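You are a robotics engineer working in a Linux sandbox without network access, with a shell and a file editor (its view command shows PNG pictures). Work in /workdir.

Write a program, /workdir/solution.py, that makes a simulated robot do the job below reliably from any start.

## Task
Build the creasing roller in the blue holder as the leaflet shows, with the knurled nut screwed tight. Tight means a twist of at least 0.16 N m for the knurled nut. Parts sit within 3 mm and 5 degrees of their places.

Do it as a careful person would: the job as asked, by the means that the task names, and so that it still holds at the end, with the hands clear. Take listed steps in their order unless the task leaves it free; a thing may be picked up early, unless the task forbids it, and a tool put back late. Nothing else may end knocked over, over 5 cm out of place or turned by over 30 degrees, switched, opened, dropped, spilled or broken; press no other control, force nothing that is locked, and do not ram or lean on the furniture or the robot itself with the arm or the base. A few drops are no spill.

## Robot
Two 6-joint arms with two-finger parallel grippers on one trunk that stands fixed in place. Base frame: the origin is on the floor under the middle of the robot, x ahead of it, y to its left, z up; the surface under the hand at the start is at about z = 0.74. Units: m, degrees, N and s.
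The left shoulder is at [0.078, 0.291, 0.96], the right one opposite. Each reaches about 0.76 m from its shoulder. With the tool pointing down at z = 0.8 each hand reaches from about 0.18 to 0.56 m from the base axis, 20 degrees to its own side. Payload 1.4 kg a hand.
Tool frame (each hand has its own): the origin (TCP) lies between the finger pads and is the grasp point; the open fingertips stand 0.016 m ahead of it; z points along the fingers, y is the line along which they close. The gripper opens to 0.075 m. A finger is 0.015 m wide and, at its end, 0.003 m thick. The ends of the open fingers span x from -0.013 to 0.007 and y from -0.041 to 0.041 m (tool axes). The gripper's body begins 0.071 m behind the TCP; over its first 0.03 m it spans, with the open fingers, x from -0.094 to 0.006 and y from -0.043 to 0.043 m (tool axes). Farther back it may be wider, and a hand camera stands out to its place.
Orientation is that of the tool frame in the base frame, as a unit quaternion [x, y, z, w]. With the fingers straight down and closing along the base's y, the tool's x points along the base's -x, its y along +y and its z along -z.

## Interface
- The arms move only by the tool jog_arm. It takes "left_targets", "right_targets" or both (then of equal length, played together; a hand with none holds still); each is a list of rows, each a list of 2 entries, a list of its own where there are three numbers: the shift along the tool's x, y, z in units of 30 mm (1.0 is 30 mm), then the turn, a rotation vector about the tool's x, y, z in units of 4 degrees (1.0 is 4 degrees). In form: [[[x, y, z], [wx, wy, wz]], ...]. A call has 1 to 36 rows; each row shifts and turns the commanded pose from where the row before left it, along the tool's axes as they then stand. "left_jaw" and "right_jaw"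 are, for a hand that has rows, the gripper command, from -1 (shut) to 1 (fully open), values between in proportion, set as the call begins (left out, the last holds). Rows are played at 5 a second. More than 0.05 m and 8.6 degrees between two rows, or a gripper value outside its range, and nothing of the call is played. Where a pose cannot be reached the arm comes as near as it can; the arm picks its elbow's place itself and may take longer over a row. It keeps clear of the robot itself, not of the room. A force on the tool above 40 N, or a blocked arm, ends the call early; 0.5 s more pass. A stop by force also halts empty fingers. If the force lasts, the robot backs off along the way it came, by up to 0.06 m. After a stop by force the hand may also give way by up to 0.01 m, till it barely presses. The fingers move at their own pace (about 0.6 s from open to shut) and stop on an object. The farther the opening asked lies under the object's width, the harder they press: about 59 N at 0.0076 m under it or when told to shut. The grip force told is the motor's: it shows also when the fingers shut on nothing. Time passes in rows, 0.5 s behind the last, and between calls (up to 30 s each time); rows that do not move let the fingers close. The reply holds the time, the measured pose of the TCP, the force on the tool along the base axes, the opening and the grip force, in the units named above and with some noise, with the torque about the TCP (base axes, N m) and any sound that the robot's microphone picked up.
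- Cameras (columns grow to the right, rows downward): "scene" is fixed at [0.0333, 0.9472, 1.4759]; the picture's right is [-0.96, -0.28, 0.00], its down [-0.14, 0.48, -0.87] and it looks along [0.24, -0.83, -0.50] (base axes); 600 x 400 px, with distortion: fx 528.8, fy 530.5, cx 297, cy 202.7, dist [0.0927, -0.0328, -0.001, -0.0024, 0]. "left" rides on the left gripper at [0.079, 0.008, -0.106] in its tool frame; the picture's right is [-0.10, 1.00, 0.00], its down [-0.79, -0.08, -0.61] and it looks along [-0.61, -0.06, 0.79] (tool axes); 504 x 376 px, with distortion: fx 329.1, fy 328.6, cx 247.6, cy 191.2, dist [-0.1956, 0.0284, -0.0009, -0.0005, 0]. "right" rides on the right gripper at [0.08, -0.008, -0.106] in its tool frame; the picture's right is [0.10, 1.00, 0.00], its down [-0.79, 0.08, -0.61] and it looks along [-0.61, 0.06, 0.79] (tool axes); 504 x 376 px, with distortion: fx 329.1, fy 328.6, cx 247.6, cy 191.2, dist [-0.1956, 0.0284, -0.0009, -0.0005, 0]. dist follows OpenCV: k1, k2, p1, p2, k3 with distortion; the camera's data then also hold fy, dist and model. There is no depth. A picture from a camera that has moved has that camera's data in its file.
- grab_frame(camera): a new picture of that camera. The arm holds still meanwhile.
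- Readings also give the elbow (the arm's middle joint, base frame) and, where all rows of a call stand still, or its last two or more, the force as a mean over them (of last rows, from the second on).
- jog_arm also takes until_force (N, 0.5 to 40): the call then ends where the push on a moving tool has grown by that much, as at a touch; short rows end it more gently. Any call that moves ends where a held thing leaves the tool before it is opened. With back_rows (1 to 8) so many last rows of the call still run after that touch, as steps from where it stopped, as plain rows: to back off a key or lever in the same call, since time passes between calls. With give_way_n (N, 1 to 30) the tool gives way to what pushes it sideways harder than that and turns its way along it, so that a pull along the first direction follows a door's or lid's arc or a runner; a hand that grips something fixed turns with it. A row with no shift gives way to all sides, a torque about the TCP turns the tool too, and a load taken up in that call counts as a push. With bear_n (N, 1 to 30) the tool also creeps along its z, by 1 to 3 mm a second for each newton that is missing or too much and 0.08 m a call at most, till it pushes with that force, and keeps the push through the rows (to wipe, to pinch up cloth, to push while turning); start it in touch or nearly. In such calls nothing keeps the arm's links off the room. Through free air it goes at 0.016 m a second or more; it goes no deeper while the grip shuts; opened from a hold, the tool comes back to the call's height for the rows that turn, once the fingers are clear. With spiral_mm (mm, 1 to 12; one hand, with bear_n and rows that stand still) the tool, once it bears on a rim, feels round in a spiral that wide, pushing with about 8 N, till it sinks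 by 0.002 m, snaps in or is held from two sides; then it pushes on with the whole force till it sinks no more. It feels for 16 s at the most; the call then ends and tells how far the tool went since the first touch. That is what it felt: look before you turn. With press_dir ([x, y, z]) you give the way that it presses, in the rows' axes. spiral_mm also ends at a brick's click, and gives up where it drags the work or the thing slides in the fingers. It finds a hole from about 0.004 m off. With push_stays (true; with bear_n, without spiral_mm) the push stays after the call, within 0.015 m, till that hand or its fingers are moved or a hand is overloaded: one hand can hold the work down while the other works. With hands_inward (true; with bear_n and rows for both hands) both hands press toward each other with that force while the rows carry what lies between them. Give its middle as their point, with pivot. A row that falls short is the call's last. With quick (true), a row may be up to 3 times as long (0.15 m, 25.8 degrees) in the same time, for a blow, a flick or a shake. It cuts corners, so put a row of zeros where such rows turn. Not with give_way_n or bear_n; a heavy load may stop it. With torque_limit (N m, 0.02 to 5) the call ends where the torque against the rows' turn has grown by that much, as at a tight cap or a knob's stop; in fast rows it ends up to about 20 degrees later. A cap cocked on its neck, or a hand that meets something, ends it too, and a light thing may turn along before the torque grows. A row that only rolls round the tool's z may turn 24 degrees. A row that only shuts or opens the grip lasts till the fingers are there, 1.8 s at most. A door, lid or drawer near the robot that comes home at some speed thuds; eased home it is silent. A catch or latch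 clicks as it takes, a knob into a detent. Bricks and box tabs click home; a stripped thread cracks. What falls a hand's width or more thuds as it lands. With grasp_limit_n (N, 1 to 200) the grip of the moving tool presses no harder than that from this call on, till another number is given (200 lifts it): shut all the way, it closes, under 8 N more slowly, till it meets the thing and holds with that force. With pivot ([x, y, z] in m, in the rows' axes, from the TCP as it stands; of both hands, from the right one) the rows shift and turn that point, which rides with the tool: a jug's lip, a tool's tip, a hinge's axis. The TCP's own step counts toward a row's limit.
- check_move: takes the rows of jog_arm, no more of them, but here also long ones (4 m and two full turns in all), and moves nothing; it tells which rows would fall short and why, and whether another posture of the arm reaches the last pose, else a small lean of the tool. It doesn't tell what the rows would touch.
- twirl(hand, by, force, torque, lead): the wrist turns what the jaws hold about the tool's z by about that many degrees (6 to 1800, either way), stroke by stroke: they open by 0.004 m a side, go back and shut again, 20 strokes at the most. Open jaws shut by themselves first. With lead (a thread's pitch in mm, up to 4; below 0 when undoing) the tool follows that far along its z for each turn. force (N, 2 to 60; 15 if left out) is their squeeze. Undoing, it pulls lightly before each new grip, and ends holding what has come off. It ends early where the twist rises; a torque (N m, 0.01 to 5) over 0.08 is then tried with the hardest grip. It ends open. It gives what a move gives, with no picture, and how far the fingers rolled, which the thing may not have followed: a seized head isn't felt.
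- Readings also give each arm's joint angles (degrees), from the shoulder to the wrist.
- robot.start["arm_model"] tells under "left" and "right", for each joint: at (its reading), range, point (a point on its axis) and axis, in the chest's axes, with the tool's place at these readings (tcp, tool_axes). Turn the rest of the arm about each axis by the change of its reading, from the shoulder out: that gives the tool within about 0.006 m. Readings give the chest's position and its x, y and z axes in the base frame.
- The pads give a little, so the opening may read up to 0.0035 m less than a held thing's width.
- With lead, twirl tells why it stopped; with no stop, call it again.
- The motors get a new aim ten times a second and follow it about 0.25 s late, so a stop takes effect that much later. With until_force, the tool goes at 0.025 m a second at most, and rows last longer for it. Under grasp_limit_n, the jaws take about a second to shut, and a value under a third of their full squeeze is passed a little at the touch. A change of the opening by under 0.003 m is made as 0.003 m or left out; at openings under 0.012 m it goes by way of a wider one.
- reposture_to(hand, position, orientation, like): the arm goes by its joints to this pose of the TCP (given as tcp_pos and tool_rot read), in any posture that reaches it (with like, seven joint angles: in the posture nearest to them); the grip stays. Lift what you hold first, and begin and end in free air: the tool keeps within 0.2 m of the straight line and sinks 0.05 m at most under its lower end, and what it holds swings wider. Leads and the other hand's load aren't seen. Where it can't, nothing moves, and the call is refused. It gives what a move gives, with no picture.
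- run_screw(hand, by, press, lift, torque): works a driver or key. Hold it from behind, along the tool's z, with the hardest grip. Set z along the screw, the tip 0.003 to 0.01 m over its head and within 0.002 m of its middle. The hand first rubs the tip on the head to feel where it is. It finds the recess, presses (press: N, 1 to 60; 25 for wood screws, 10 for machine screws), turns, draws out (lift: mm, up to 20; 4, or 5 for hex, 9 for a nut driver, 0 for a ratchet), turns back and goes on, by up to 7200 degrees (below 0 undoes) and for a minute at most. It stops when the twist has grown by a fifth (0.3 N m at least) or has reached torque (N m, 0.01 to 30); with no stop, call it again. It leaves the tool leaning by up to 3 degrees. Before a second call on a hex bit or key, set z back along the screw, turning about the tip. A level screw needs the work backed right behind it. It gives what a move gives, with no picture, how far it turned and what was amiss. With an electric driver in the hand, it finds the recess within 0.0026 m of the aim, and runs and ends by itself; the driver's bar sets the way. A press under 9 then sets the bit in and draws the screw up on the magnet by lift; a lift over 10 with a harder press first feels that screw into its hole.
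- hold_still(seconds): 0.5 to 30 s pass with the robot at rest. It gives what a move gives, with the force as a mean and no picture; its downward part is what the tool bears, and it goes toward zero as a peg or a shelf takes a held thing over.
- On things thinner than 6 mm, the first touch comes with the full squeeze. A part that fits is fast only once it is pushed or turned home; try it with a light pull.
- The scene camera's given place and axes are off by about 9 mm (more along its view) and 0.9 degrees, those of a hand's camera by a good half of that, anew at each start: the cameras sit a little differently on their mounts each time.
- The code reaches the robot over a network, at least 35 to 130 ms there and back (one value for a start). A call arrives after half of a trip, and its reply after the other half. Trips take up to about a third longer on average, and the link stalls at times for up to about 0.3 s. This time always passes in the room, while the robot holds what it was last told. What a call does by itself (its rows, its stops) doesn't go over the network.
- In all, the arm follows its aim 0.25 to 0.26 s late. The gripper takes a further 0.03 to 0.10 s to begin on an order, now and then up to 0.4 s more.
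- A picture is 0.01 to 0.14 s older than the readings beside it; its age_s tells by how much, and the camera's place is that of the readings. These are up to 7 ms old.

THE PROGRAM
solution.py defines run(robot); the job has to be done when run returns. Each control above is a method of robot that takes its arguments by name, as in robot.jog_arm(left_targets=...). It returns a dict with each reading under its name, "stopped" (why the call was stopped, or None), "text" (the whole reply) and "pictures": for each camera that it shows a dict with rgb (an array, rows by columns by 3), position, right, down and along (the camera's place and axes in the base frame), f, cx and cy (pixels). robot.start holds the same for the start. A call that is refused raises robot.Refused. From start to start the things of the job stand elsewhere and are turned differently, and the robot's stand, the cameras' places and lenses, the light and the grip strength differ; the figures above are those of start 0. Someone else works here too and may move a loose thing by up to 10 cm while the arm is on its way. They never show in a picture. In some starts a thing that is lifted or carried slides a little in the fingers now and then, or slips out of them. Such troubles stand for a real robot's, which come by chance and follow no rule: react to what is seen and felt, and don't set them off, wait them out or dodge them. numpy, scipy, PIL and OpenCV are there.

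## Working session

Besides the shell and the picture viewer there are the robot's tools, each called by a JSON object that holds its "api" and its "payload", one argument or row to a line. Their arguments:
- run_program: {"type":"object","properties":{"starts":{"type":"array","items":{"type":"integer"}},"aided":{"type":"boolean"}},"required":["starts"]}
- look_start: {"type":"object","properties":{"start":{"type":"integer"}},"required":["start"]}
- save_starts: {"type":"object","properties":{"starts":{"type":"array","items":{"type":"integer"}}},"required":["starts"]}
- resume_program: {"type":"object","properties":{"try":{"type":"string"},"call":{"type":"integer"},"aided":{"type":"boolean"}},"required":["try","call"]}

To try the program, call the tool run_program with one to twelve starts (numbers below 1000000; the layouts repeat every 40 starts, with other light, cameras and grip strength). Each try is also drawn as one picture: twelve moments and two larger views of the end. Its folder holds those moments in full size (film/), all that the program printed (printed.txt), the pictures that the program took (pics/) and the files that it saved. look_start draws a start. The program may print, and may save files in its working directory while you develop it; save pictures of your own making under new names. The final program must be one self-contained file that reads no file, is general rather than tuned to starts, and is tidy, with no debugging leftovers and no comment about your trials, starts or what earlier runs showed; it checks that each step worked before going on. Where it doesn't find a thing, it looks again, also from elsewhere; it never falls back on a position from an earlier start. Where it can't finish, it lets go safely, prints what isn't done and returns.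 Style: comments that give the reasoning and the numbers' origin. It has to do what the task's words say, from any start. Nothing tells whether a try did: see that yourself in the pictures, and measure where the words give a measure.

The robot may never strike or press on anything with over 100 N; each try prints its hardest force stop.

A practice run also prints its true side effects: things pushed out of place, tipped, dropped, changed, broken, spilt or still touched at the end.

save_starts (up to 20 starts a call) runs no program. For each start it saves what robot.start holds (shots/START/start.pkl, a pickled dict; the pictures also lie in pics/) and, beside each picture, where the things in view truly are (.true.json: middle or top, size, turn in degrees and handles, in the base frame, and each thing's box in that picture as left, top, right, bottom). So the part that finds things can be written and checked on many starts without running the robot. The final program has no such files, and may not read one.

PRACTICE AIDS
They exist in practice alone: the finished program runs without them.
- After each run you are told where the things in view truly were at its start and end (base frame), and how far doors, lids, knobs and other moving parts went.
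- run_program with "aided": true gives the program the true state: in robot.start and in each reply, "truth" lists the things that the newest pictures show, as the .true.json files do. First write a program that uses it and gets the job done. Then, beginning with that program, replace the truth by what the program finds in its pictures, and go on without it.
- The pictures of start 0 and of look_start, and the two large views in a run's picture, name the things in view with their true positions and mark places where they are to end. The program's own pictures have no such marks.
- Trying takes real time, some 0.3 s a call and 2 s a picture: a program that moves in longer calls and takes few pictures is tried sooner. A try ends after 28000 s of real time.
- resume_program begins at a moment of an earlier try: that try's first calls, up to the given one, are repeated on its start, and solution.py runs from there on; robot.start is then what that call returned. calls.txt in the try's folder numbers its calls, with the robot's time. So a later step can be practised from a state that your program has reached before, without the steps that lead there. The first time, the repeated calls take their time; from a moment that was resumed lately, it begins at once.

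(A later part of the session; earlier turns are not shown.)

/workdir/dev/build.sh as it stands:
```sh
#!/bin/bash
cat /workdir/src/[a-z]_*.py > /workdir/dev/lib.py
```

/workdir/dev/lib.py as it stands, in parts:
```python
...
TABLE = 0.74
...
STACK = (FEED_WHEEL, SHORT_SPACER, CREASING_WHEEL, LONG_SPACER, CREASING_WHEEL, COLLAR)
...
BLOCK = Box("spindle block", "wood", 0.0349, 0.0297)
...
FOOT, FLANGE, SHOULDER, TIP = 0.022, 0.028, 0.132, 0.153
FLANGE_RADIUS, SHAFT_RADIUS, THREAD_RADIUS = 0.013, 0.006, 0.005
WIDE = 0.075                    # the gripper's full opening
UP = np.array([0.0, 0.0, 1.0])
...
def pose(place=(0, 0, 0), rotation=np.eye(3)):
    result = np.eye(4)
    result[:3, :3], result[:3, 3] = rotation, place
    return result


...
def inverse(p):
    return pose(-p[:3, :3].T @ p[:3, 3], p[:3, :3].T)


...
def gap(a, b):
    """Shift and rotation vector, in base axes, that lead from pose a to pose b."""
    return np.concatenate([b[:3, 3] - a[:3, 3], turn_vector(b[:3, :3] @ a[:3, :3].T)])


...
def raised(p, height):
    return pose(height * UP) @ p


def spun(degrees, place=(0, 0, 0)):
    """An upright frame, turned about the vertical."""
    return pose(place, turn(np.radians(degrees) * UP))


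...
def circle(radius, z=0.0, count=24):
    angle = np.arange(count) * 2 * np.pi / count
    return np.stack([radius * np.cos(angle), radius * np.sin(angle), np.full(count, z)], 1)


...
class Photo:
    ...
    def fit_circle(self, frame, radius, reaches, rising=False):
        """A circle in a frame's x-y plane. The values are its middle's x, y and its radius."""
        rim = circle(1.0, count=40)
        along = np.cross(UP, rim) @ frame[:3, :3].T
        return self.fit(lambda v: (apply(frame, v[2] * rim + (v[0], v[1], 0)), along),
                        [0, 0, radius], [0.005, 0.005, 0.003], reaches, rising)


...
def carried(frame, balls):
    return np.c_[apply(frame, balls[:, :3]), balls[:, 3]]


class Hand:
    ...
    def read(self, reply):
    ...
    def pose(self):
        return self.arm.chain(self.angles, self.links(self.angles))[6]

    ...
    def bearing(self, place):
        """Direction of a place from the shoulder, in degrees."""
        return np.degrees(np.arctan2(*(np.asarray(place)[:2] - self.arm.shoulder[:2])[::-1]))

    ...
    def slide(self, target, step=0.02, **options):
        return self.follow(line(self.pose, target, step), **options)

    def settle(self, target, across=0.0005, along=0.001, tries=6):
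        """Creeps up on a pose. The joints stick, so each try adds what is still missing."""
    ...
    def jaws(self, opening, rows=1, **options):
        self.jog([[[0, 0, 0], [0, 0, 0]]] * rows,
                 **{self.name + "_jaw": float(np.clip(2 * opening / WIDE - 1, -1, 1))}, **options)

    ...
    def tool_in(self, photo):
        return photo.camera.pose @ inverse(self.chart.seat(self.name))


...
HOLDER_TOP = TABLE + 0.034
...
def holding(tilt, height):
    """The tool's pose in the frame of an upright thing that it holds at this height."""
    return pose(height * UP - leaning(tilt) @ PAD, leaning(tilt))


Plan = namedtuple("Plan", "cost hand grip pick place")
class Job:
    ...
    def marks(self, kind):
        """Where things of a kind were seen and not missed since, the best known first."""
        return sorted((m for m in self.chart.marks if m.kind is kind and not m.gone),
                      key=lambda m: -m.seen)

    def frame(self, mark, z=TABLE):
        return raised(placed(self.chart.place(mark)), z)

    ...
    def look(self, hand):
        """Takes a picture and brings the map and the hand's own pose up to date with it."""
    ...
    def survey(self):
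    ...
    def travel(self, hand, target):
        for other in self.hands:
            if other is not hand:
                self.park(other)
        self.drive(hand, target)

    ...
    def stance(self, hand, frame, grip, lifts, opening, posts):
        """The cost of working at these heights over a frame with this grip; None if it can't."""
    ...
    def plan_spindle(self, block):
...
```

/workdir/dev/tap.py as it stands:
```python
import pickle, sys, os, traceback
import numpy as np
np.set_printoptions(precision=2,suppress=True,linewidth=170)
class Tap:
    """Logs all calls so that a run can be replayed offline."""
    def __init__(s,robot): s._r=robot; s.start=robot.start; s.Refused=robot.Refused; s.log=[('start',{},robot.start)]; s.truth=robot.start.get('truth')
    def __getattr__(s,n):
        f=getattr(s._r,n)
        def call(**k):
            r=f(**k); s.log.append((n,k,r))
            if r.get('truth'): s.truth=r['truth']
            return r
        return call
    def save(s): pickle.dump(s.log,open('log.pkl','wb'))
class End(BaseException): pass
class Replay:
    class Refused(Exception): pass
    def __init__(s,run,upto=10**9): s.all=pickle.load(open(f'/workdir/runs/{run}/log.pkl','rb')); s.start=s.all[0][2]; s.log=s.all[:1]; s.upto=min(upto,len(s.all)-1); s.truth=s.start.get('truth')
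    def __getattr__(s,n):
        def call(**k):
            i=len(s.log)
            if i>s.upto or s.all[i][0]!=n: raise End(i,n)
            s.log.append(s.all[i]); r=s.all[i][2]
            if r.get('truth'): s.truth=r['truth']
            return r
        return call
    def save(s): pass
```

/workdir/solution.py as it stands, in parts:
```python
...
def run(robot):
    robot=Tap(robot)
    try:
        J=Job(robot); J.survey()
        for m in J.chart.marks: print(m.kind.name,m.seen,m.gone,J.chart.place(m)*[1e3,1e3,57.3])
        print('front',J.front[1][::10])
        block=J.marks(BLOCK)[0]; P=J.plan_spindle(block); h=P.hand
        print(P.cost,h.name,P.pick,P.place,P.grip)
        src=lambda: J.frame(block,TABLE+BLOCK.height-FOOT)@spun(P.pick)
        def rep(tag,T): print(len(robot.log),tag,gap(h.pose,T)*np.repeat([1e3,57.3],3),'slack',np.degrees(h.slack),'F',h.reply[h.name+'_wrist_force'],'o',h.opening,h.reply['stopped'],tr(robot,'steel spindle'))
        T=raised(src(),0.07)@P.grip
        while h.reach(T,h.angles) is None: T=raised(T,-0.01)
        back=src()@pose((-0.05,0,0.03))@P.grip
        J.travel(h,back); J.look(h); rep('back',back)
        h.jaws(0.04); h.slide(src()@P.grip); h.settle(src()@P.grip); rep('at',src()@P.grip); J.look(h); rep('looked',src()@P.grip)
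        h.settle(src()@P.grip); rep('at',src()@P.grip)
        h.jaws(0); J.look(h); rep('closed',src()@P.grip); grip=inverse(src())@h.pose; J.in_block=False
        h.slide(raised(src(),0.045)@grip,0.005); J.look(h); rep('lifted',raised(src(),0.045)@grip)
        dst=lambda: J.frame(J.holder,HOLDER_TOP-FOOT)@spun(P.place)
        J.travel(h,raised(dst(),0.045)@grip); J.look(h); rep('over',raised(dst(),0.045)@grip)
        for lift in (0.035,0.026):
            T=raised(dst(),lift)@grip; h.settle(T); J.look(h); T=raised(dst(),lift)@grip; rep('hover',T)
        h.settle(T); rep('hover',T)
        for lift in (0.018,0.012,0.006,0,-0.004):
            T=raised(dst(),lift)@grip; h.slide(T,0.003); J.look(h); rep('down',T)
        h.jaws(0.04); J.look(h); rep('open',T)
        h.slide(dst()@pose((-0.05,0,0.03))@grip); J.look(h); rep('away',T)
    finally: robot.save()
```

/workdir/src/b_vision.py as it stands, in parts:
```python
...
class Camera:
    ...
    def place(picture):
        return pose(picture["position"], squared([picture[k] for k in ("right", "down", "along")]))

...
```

View /workdir/v/a.png

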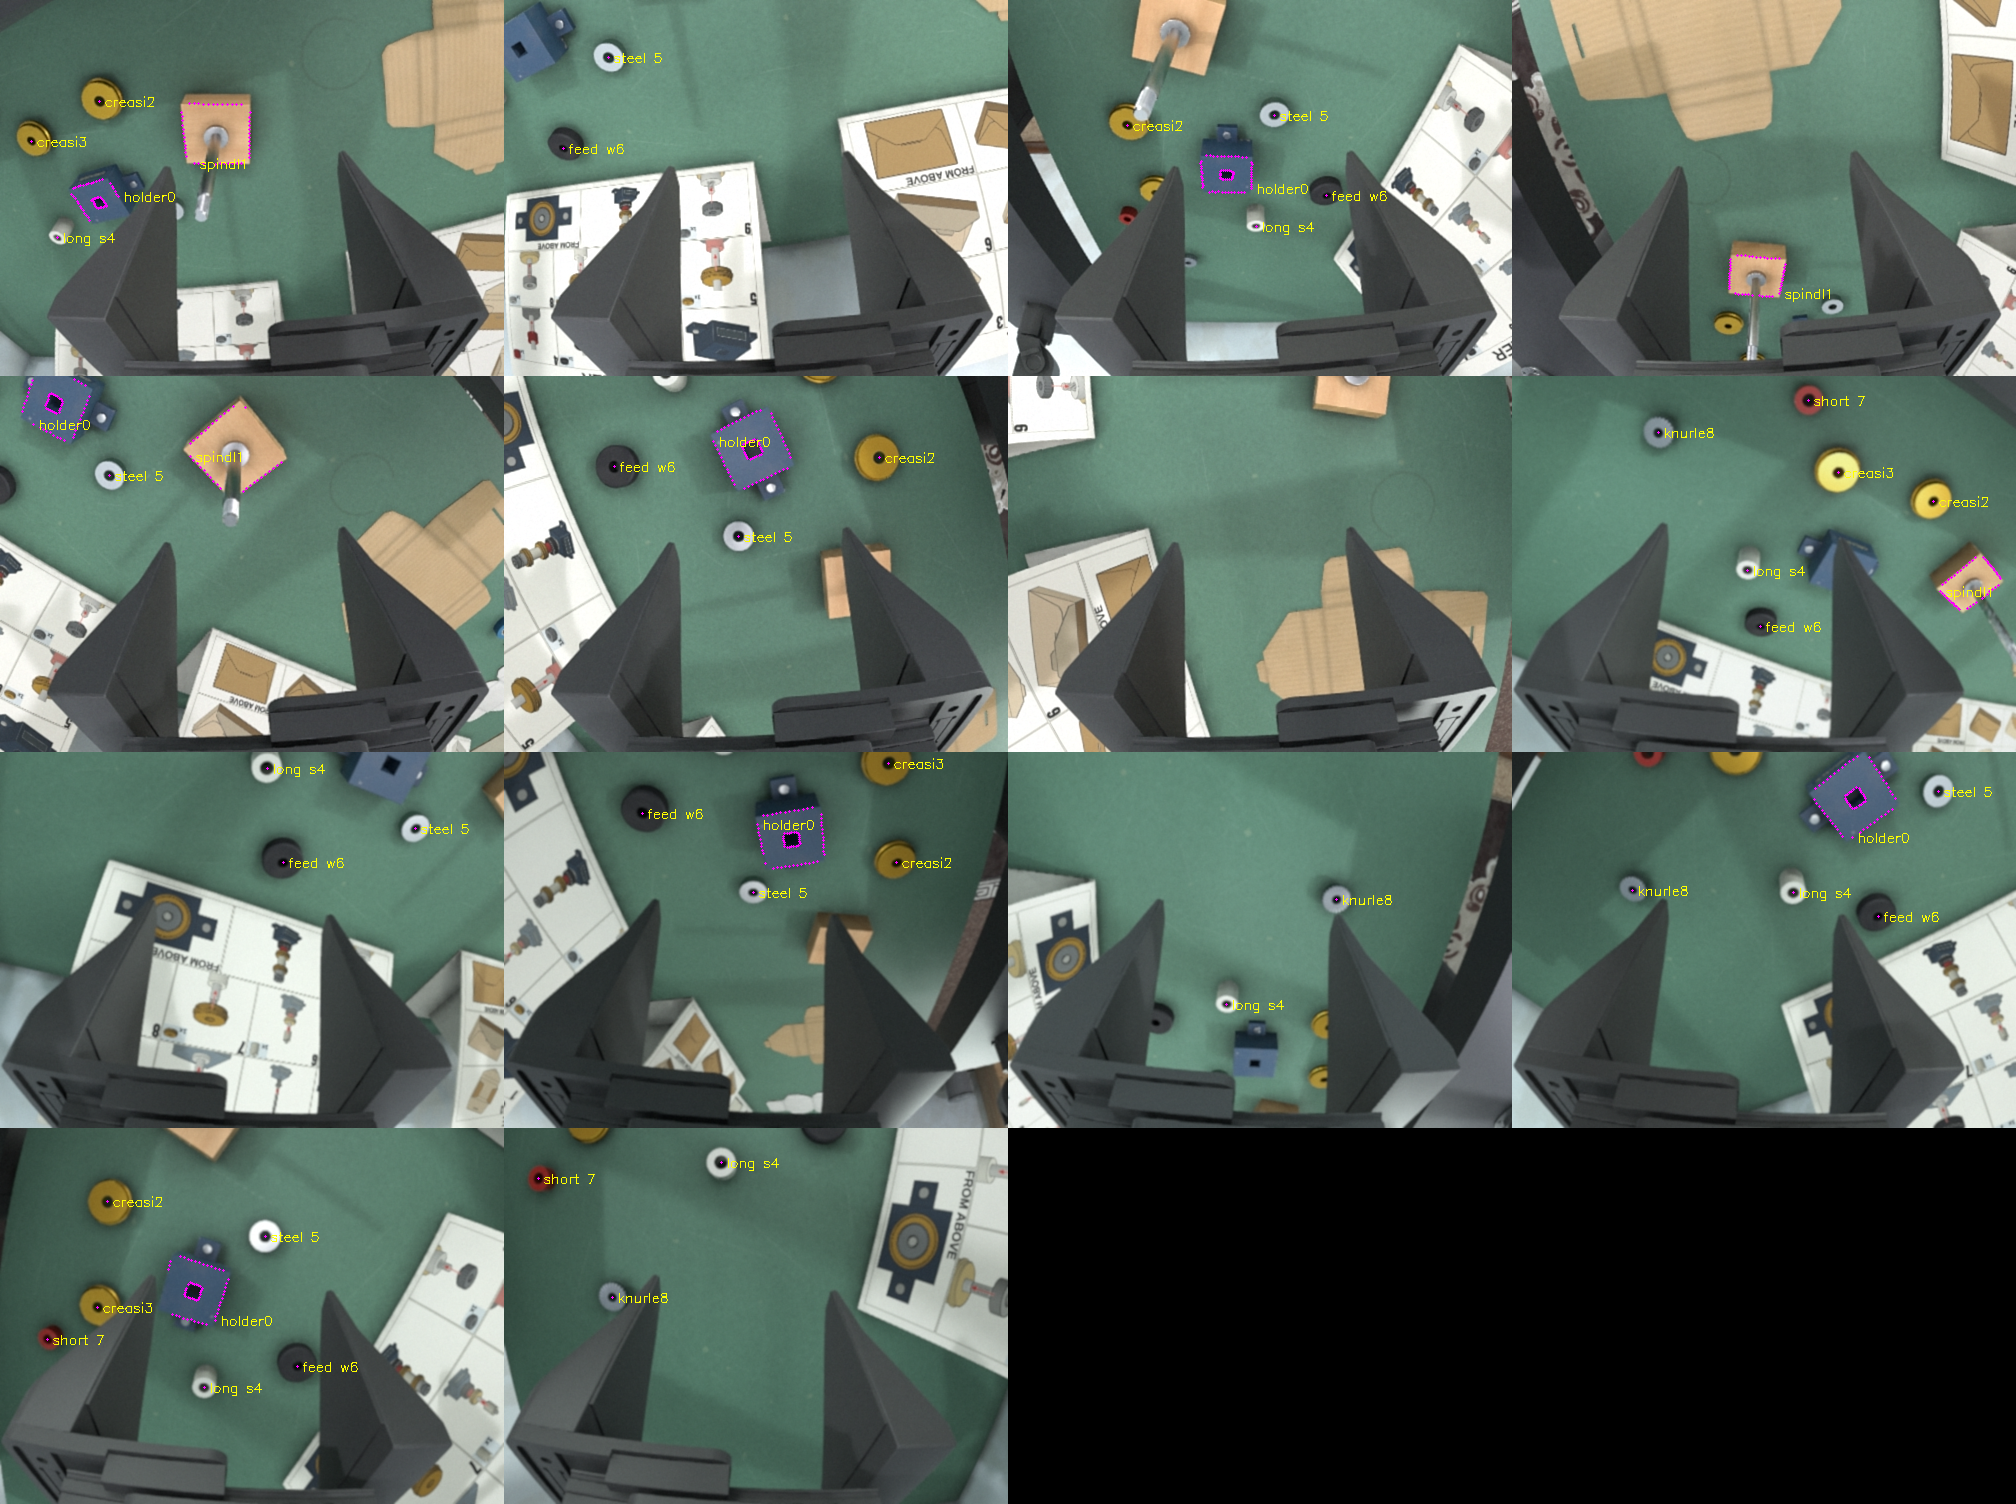

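```bash
cd /workdir; python3 - <<'EOF'
s=open('solution.py').read()
s=s.replace("""        for m in J.chart.marks: print(m.kind.name,m.seen,m.gone,J.chart.place(m)*[1e3,1e3,57.3])
        print('front',J.front[1][::10])
""","").replace(",P.grip)\n",")\n")
open('solution.py','w').write(s)
EOF
```

```text
(no output)
```

{"api": "run_program", "payload": {
  "starts": [8],
  "aided": true
}}

```text
start 8: the program ran to its end; ended at 118 s after 77 calls; force stops 0; side effects: none; picture: runs/009_start8/film.png
truly, at the start (base frame, m): steel spindle middle [0.343, 0.122, 0.824], turned -107.0 degrees; feed wheel middle [0.524, -0.101, 0.749], turned 37.0 degrees; short spacer middle [0.234, -0.164, 0.748], turned -80.0 degrees; creasing wheel middle [0.288, -0.105, 0.747], turned -173.0 degrees; long spacer middle [0.428, -0.153, 0.756], turned -128.0 degrees; creasing wheel middle [0.273, 0.009, 0.747], turned -93.0 degrees; steel collar middle [0.439, 0.024, 0.746], turned -156.0 degrees; knurled nut middle [0.315, -0.29, 0.747], turned 112.0 degrees; spindle block middle [0.343, 0.122, 0.755], turned -107.0 degrees; gusset envelope right flap middle [0.349, 0.331, 0.741], turned to -0.0 degrees (shut 90.0, open 0.0); gusset envelope right gusset middle [0.349, 0.36, 0.741], turned to -0.0 degrees (shut 90.0, open 0.0); leaflet middle [0.702, -0.095, 0.873], turned -96.0 degrees; gusset envelope middle [0.349, 0.45, 0.741], turned -90.0 degrees; gusset envelope bottom gusset middle [0.281, 0.45, 0.741], turned to 0.0 degrees (shut 90.0, open 0.0); gusset envelope bottom flap middle [0.233, 0.45, 0.741], turned to 0.0 degrees (shut 90.0, open 0.0); gusset envelope top gusset middle [0.419, 0.45, 0.741], turned to 0.0 degrees (shut 90.0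, open 0.0)
truly, at the end (base frame, m): steel spindle middle [0.387, -0.05, 0.828], turned -90.0 degrees; feed wheel middle [0.524, -0.101, 0.749], turned 37.0 degrees; short spacer middle [0.234, -0.164, 0.748], turned -80.0 degrees; creasing wheel middle [0.288, -0.105, 0.747], turned -173.0 degrees; long spacer middle [0.428, -0.153, 0.756], turned -128.0 degrees; creasing wheel middle [0.273, 0.009, 0.747], turned -93.0 degrees; steel collar middle [0.439, 0.024, 0.746], turned -156.0 degrees; knurled nut middle [0.315, -0.29, 0.747], turned 112.0 degrees; spindle block middle [0.341, 0.123, 0.755], turned -107.0 degrees; leaflet middle [0.702, -0.095, 0.873], turned -96.0 degrees; gusset envelope right flap middle [0.349, 0.331, 0.741], turned to -0.0 degrees (shut 90.0, open 0.0)
truly, parts that move: gusset envelope right flap turns from 90 (shut) to 0 (open) degrees: -0 at the start, -0 to -0 on the way, -0 at the end; gusset envelope right gusset turns from 90 (shut) to 0 (open) degrees: -0 at the start, -0 to -0 on the way, -0 at the end; gusset envelope bottom gusset turns from 90 (shut) to 0 (open) degrees: 0 at the start, 0 to 0 on the way, 0 at the end; gusset envelope bottom flap turns from 90 (shut) to 0 (open) degrees: 0 at the start, 0 to 0 on the way, 0 at the end; gusset envelope top gusset turns from 90 (shut) to 0 (open) degrees: 0 at the start, 0 to 0 on the way, 0 at the end; gusset envelope top flap turns from 90 (shut) to 0 (open) degrees: 0 at the start, 0 to 0 on the way, 0 at the end; gusset envelope tab turns from 90 (shut) to 0 (open) degrees: 0 at the start, 0 to 0 on the way, 0 at the end; gusset envelope left gusset turns from 90 (shut) to 0 (open) degrees: -0 at the start, -0 to -0 on the way, -0 at the end
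1 -0.    0.    0.   -0.    0.  ] F [0.9, 0.2, 0.0] o 0.04 None [([0.343, 0.122, 0.824], -107.0, 0)]
40 looked [ 0.55  0.19  0.76 -0.02 -0.05  0.12] slack [ 0.    0.    0.01  0.    0.   -0.  ] F [0.9, 0.2, 0.0] o 0.04 None [([0.343, 0.122, 0.824], -107.0, 0)]
41 at [ 0.48  0.11  0.71 -0.02 -0.04  0.12] slack [ 0.    0.    0.01  0.    0.   -0.  ] F [0.1, 0.0, -0.6] o 0.04 None [([0.343, 0.122, 0.824], -107.0, 0)]
43 closed [ 0.22 -0.5   0.71 -0.27  0.13 -0.21] slack [ 0.01  0.01  0.01  0.    0.   -0.  ] F [1.8, -1.4, 0.1] o 0.0111 None [([0.342, 0.122, 0.824], -107.0, 0)]
45 lifted [ 2.68 -1.4   5.09 -0.42 -0.68  0.23] slack [ 0.03  0.03 -0.02 -0.02  0.02 -0.06] F [-2.2, 1.8, -2.4] o 0.0111 None [([0.339, 0.124, 0.864], -107.0, 1)]
47 over [ 1.11 -0.12 -2.89  0.13  0.13  0.26] slack [ 0.03  0.    0.   -0.   -0.01 -0.01] F [-4.6, 4.1, -3.2] o 0.0111 None [([0.386, -0.05, 0.876], -90.0, 0)]
53 hover [-0.5   0.2   0.19  0.16 -0.01 -0.1 ] slack [ 0.    0.   -0.01 -0.01  0.   -0.01] F [2.9, -2.9, -0.6] o 0.0111 None [([0.387, -0.05, 0.863], -90.0, 0)]
60 hover [ 0.35  0.49 -0.19  0.12  0.02 -0.11] slack [-0.   -0.01 -0.01 -0.01  0.01 -0.01] F [2.0, -1.5, -1.7] o 0.0111 None [([0.387, -0.05, 0.855], -90.0, 0)]
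64 hover [-0.35  0.3  -0.89 -0.02  0.1  -0.05] slack [-0.   -0.01 -0.01 -0.01  0.01 -0.01] F [0.5, 0.2, -1.2] o 0.0111 None [([0.388, -0.05, 0.855], -90.0, 0)]
66 down [-0.79 -0.36 -2.24  0.    0.11 -0.26] slack [-0.06 -0.01 -0.    0.    0.03  0.01] F [-2.0, 1.9, -0.4] o 0.0111 None [([0.387, -0.05, 0.849], -90.0, 0)]
68 down [-0.34 -0.5   2.3  -0.01 -0.07 -0.08] slack [-0.05  0.01 -0.   -0.01  0.03  0.01] F [-3.3, 4.6, -2.1] o 0.0111 None [([0.387, -0.05, 0.839], -90.0, 0)]
70 down [ 0.55  0.57 -0.72  0.25  0.15  0.17] slack [-0.01  0.    0.    0.    0.01 -0.  ] F [2.9, -4.2, -0.9] o 0.0111 None [([0.387, -0.05, 0.835], -90.0, 0)]
72 down [-0.36  0.51 -0.02  0.05 -0.01  0.08] slack [-0.04 -0.    0.    0.01  0.03 -0.01] F [0.5, 0.9, 0.1] o 0.0111 None [([0.387, -0.05, 0.828], -90.0, 0)]
74 down [ 0.01  0.75 -3.84  0.06  0.03  0.16] slack [-0.01 -0.01 -0.    0.    0.02 -0.01] F [1.2, -1.6, 1.8] o 0.0111 None [([0.387, -0.05, 0.828], -90.0, 0)]
76 open [-1.76  2.28 -3.35  0.41  0.37  0.07] slack [-0.05  0.01 -0.   -0.01  0.03 -0.01] F [1.6, -1.5, 0.7] o 0.04 None [([0.387, -0.05, 0.828], -90.0, 0)]
78 away [ 43.02 -26.11 -31.5    0.13  -0.37  -0.11] slack [-0.03 -0.02 -0.    0.01  0.01 -0.  ] F [-1.2, 1.1, -0.8] o 0.04 None [([0.387, -0.05, 0.828], -90.0, 0)]
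```

```bash
cd /workdir/src; cat >> e_job.py <<'EOF'

    def best_stance(self, hand, frame, grip, lifts, opening, posts):
        """(cost, yaw) of the best way to turn the hand about a round thing, or None."""
        best = None
        for offset in (0, 15, -15, 30, -30, 45, -45, 60, -60, 75, -75, 90, -90, 105, -105):
            if best and best[0] < (np.radians(abs(offset)) / 1.2) ** 2:
                break
            yaw = hand.bearing(frame[:3, 3]) + offset
            cost = self.stance(hand, spun(yaw, frame[:3, 3]), grip, lifts, opening, posts)
            if cost is not None and (best is None or cost < best[0]):
                best = (cost, yaw)
        return best

    def plan_ring(self, mark, goal, lifts):
        """The cheapest hand and tilt that take a ring from its mark to a goal, or None."""
        kind, best = mark.kind, None
        opening = min(2 * kind.radius + 0.02, WIDE)
        posts = [post for post in self.posts(mark) if post.top < HOLDER_TOP + 0.002 or any(post.half)]
        for tilt, hand in product(range(10, 50, 5), self.hands):
            cost = tilt / 10 + max(tilt - 30, 0)
            if best and best.cost < cost:
                break
            # The lowest corner of the fingers stays 2.5 mm over the ring's bottom.
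            slant = np.radians(tilt)
            grip = holding(tilt, max(0.0025 + 0.005 * np.cos(slant) + 0.006 * np.sin(slant),
                                     kind.height / 2))
            place = self.best_stance(hand, goal, grip, lifts, opening, posts)
            pick = place and self.best_stance(hand, self.frame(mark), grip, (0.04, 0), opening,
                                              self.posts(mark))
            if pick and (best is None or cost + pick[0] + place[0] < best.cost):
                best = Plan(cost + pick[0] + place[0], hand, grip, pick[1], place[1])
        return best
EOF
../dev/build.sh
cat > /workdir/solution.py <<'EOF'
import sys; sys.path.insert(0,'/workdir/dev')
from lib import *
from tap import Tap
import pickle
def tr(robot,name):
    t=[t for t in robot.truth or [] if t['name']==name]
    return [(x['centre'],x['tilt']) for x in t]
def checkpoint(J,robot,tag):
    J.robot=None
    for h in J.hands: h.robot=None
    pickle.dump(J,open(f'job_{tag}.pkl','wb')); print('checkpoint',tag,len(robot.log)-1)
    J.robot=robot
    for h in J.hands: h.robot=robot
def run(robot):
    robot=Tap(robot)
    try:
        J=Job(robot); J.survey()
        block=J.marks(BLOCK)[0]; P=J.plan_spindle(block); h=P.hand; name='steel spindle'
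        src=lambda: J.frame(block,TABLE+BLOCK.height-FOOT)@spun(P.pick)
        def rep(tag,T): print(len(robot.log)-1,tag,gap(h.pose,T)[:3]*1e3,'sl',np.degrees(h.slack[0]).round(2),'F',h.reply[h.name+'_wrist_force'],'o',h.opening,tr(robot,name))
        J.travel(h,src()@pose((-0.05,0,0.03))@P.grip); J.look(h)
        h.jaws(0.04); h.slide(src()@P.grip); h.settle(src()@P.grip); J.look(h)
        h.settle(src()@P.grip)
        h.jaws(0); J.look(h); grip=inverse(src())@h.pose; J.in_block=False
        h.slide(raised(src(),0.045)@grip,0.005)
        dst=lambda: J.frame(J.holder,HOLDER_TOP-FOOT)@spun(P.place)
        J.travel(h,raised(dst(),0.045)@grip); J.look(h)
        for lift in (0.035,0.026):
            T=raised(dst(),lift)@grip; h.settle(T); J.look(h); T=raised(dst(),lift)@grip
        h.settle(T)
        for lift in (0.018,0.008,-0.002):
            T=raised(dst(),lift)@grip; h.slide(T,0.003)
        rep('down',T); h.jaws(0.04)
        h.slide(dst()@pose((-0.05,0,0.03))@grip)
        tip=HOLDER_TOP-FOOT+TIP; level=HOLDER_TOP+FLANGE-FOOT
        J.built=[(FLANGE_RADIUS,level),(SHAFT_RADIUS,tip)]; J.look(h)
        checkpoint(J,robot,'spindle')
        for kind in STACK:
            name=kind.name; mark=J.marks(kind)[0]
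            top=lambda: pose((*J.chart.place(J.holder)[:2],tip))
            P=J.plan_ring(mark,top(),(0.02,-0.05)); h=P.hand; print(name,P.cost,h.name,P.pick,P.place,np.degrees(np.arcsin(P.grip[0,2])))
            src=lambda: spun(P.pick,J.frame(mark)[:3,3])
            J.travel(h,raised(src(),0.04)@P.grip); h.jaws(2*kind.radius+0.02); J.look(h); rep('over',raised(src(),0.04)@P.grip)
            h.slide(raised(src(),0.012)@P.grip,0.006); h.settle(src()@P.grip); J.look(h); rep('at',src()@P.grip); h.settle(src()@P.grip)
            h.jaws(0); grip=inverse(src())@h.pose; rep('closed',src()@P.grip); mark.gone=True
            h.load=carried(inverse(grip),np.c_[np.vstack([circle(kind.radius,0),circle(kind.radius,kind.height)]),np.zeros(48)])
            def inhand(ph,grip):
                f=ph.fit_circle(raised(pose(),0)@h.tool_in(ph)@inverse(grip)@pose(kind.height*UP),kind.bore,(8,4,2,1.5),rising=True)
                print('   in hand',f.values*1e3,f.support); return f
            inhand(J.look(h),grip)
            h.slide(raised(src(),0.04)@grip,0.01)
            dst=lambda: top()@spun(P.place)
            J.travel(h,raised(dst(),0.022)@grip); f=inhand(J.look(h),grip); rep('hover',raised(dst(),0.022)@grip)
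            if f.support>0.6: grip=pose((-f.values[0],-f.values[1],0))@grip
            h.slide(raised(dst(),0.012)@grip,0.005); h.settle(raised(dst(),0.005)@grip); inhand(J.look(h),grip); rep('low',raised(dst(),0.005)@grip)
            h.settle(raised(dst(),0.004)@grip); rep('low',raised(dst(),0.004)@grip)
            depth=min(tip-level-0.001,0.076/P.grip[2,2]*-1+P.grip[2,3]-0.011)
            for d in (0.010,0.028,depth):
                if d<=depth: T=raised(dst(),-d)@grip; h.slide(T,0.004); rep('down %.3f'%d,T)
            J.look(h); h.jaws(2*kind.radius+0.016); h.load=np.zeros((0,4)); level+=kind.height; J.built.insert(-1,(kind.radius,level)); J.look(h); rep('open',T)
            h.slide(raised(dst(),0.02)@grip); J.look(h); rep('up',T)
            checkpoint(J,robot,str(len(J.built)-2))
    finally: robot.save()
EOF
```

```text
(no output)
```

{"api": "run_program", "payload": {
  "starts": [8],
  "aided": true
}}

```text
start 8: the program ran to its end; ended at 398 s after 294 calls; force stops 1, the hardest at 41 N; side effects: none; picture: runs/010_start8/film.png
truly, at the start (base frame, m): steel spindle middle [0.343, 0.122, 0.824], turned -107.0 degrees; feed wheel middle [0.524, -0.101, 0.749], turned 37.0 degrees; short spacer middle [0.234, -0.164, 0.748], turned -80.0 degrees; creasing wheel middle [0.288, -0.105, 0.747], turned -173.0 degrees; long spacer middle [0.428, -0.153, 0.756], turned -128.0 degrees; creasing wheel middle [0.273, 0.009, 0.747], turned -93.0 degrees; steel collar middle [0.439, 0.024, 0.746], turned -156.0 degrees; knurled nut middle [0.315, -0.29, 0.747], turned 112.0 degrees; spindle block middle [0.343, 0.122, 0.755], turned -107.0 degrees; gusset envelope right flap middle [0.349, 0.331, 0.741], turned to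 -0.0 degrees (shut 90.0, open 0.0); gusset envelope right gusset middle [0.349, 0.36, 0.741], turned to -0.0 degrees (shut 90.0, open 0.0); leaflet middle [0.702, -0.095, 0.873], turned -96.0 degrees; gusset envelope middle [0.349, 0.45, 0.741], turned -90.0 degrees; gusset envelope bottom gusset middle [0.281, 0.45, 0.741], turned to 0.0 degrees (shut 90.0, open 0.0); gusset envelope bottom flap middle [0.233, 0.45, 0.741], turned to 0.0 degrees (shut 90.0, open 0.0); gusset envelope top gusset middle [0.419, 0.45, 0.741], turned to 0.0 degrees (shut 90.0, open 0.0)
truly, at the end (base frame, m): steel spindle middle [0.326, 0.008, 0.77], turned -151.0 degrees; feed wheel middle [0.472, -0.106, 0.749], turned 92.0 degrees; short spacer middle [0.412, -0.105, 0.748], turned -93.0 degrees; creasing wheel middle [0.396, -0.065, 0.797], turned -132.0 degrees; long spacer middle [0.525, -0.074, 0.753], turned -28.0 degrees; creasing wheel middle [0.279, 0.003, 0.747], turned -93.0 degrees; steel collar middle [0.387, -0.049, 0.788], turned -131.0 degrees; knurled nut middle [0.315, -0.29, 0.747], turned 112.0 degrees; spindle block middle [0.341, 0.123, 0.755], turned -107.0 degrees; gusset envelope bottom flap middle [0.233, 0.45, 0.741], turned to 0.0 degrees (shut 90.0, open 0.0); gusset envelope bottom gusset middle [0.281, 0.45, 0.741], turned to 0.0 degrees (shut 90.0, open 0.0); gusset envelope right gusset middle [0.349, 0.36, 0.741], turned to -0.0 degrees (shut 90.0, open 0.0); gusset envelope right flap middle [0.349, 0.331, 0.741], turned to -0.0 degrees (shut 90.0, open 0.0); gusset envelope middle [0.349, 0.45, 0.741], turned -90.0 degrees; gusset envelope top gusset middle [0.419, 0.45, 0.741], turned to 0.0 degrees (shut 90.0, open 0.0); gusset envelope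 left gusset middle [0.349, 0.54, 0.741], turned to -0.0 degrees (shut 90.0, open 0.0)
truly, parts that move: gusset envelope right flap turns from 90 (shut) to 0 (open) degrees: -0 at the start, -0 to -0 on the way, -0 at the end; gusset envelope right gusset turns from 90 (shut) to 0 (open) degrees: -0 at the start, -0 to -0 on the way, -0 at the end; gusset envelope bottom gusset turns from 90 (shut) to 0 (open) degrees: 0 at the start, 0 to 0 on the way, 0 at the end; gusset envelope bottom flap turns from 90 (shut) to 0 (open) degrees: 0 at the start, 0 to 0 on the way, 0 at the end; gusset envelope top gusset turns from 90 (shut) to 0 (open) degrees: 0 at the start, 0 to 0 on the way, 0 at the end; gusset envelope top flap turns from 90 (shut) to 0 (open) degrees: 0 at the start, 0 to 0 on the way, 0 at the end; gusset envelope tab turns from 90 (shut) to 0 (open) degrees: 0 at the start, 0 to 0 on the way, 0 at the end; gusset envelope left gusset turns from 90 (shut) to 0 (open) degrees: -0 at the start, -0 to -0 on the way, -0 at the end
d [ -3.61  -0.56 -10.79] sl -0.13 F [0.2, -0.3, 4.0] o 0.0449 [([0.397, -0.063, 0.798], 90), ([0.274, 0.008, 0.747], 0)]
   in hand [-0.73 -3.38  6.4 ] 1.0
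   in hand [ 4.85 -2.69 10.68] 0.1
243 hover [ 1.91 -0.92  0.07] sl -0.01 F [-2.7, -3.7, -2.4] o 0.0 [([0.397, -0.063, 0.798], 90), ([0.279, 0.003, 0.747], 0)]
   in hand [ 3.47 -2.89  9.61] 0.125
250 low [ 0.35 -0.78  1.03] sl 0.1 F [1.6, 2.0, 0.7] o 0.0 [([0.397, -0.063, 0.798], 90), ([0.279, 0.003, 0.747], 0)]
252 low [-0.2  -0.43 -0.15] sl 0.1 F [1.2, 1.2, 0.6] o 0.0 [([0.397, -0.063, 0.798], 90), ([0.279, 0.003, 0.747], 0)]
253 down 0.010 [ 0.57 -0.46 -0.79] sl 0.1 F [0.7, 1.6, 0.6] o 0.0 [([0.397, -0.063, 0.798], 90), ([0.279, 0.003, 0.747], 0)]
254 down 0.028 [-1.26 -0.75 -3.33] sl 0.1 F [2.7, 2.8, 1.4] o 0.0 [([0.397, -0.063, 0.798], 90), ([0.279, 0.003, 0.747], 0)]
255 down 0.044 [ 0.41  0.33 -0.71] sl 0.1 F [-0.7, -0.1, -0.6] o 0.0 [([0.397, -0.063, 0.798], 90), ([0.279, 0.003, 0.747], 0)]
258 open [0.45 1.28 0.77] sl 0.03 F [-0.5, -1.1, -0.5] o 0.0643 [([0.397, -0.063, 0.798], 90), ([0.279, 0.003, 0.747], 0)]
260 up [ -1.     1.72 -60.17] sl -0.03 F [-1.1, 0.1, -1.4] o 0.0643 [([0.397, -0.063, 0.798], 90), ([0.279, 0.003, 0.747], 0)]
checkpoint 5 260
steel collar 1.175538547256863 right 10.342796953946937 37.34273977391397 10.0
263 over [2.62 0.01 0.18] sl -0.0 F [-3.5, -2.9, 0.0] o 0.0524 [([0.44, 0.025, 0.746], 0)]
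267 at [-0.31 -0.57 -0.04] sl -0.0 F [-3.2, -2.2, 0.5] o 0.0524 [([0.44, 0.025, 0.746], 0)]
274 closed [-0.84  0.09 -0.7 ] sl -0.0 F [0.9, 1.1, 1.0] o 0.0301 [([0.439, 0.024, 0.746], 0)]
   in hand [-1.13 -0.06  6.35] 1.0
   in hand [-1.09 -0.07  6.33] 0.875
278 hover [ 1.38  0.05 -1.62] sl 0.02 F [2.8, 2.3, 1.3] o 0.0301 [([0.384, -0.049, 0.934], 0)]
   in hand [0.   0.01 6.33] 0.875
286 low [0.32 0.24 0.22] sl -0.03 F [-3.5, -3.3, -3.0] o 0.0301 [([0.387, -0.049, 0.915], 0)]
286 low [ 0.32  0.24 -0.78] sl -0.03 F [-3.5, -3.3, -3.0] o 0.0301 [([0.387, -0.049, 0.915], 0)]
287 down 0.010 [-0.95 -0.28 -4.7 ] sl -0.03 F [1.3, -0.7, 0.1] o 0.0301 [([0.388, -0.048, 0.905], 1)]
288 down 0.028 [-0.34  1.02 -0.19] sl -0.03 F [-1.1, -2.4, -0.7] o 0.0301 [([0.387, -0.049, 0.883], 0)]
289 down 0.030 [0.25 0.37 1.59] sl -0.03 F [0.0, 0.7, -1.2] o 0.0301 [([0.386, -0.049, 0.879], 0)]
292 open [0.78 0.76 1.65] sl -0.03 F [0.1, -0.4, -0.1] o 0.0482 [([0.387, -0.049, 0.788], 75)]
294 up [ -1.55  -0.98 -48.21] sl -0.04 F [-1.5, -0.9, -1.9] o 0.0482 [([0.387, -0.049, 0.788], 75)]
checkpoint 6 294
```

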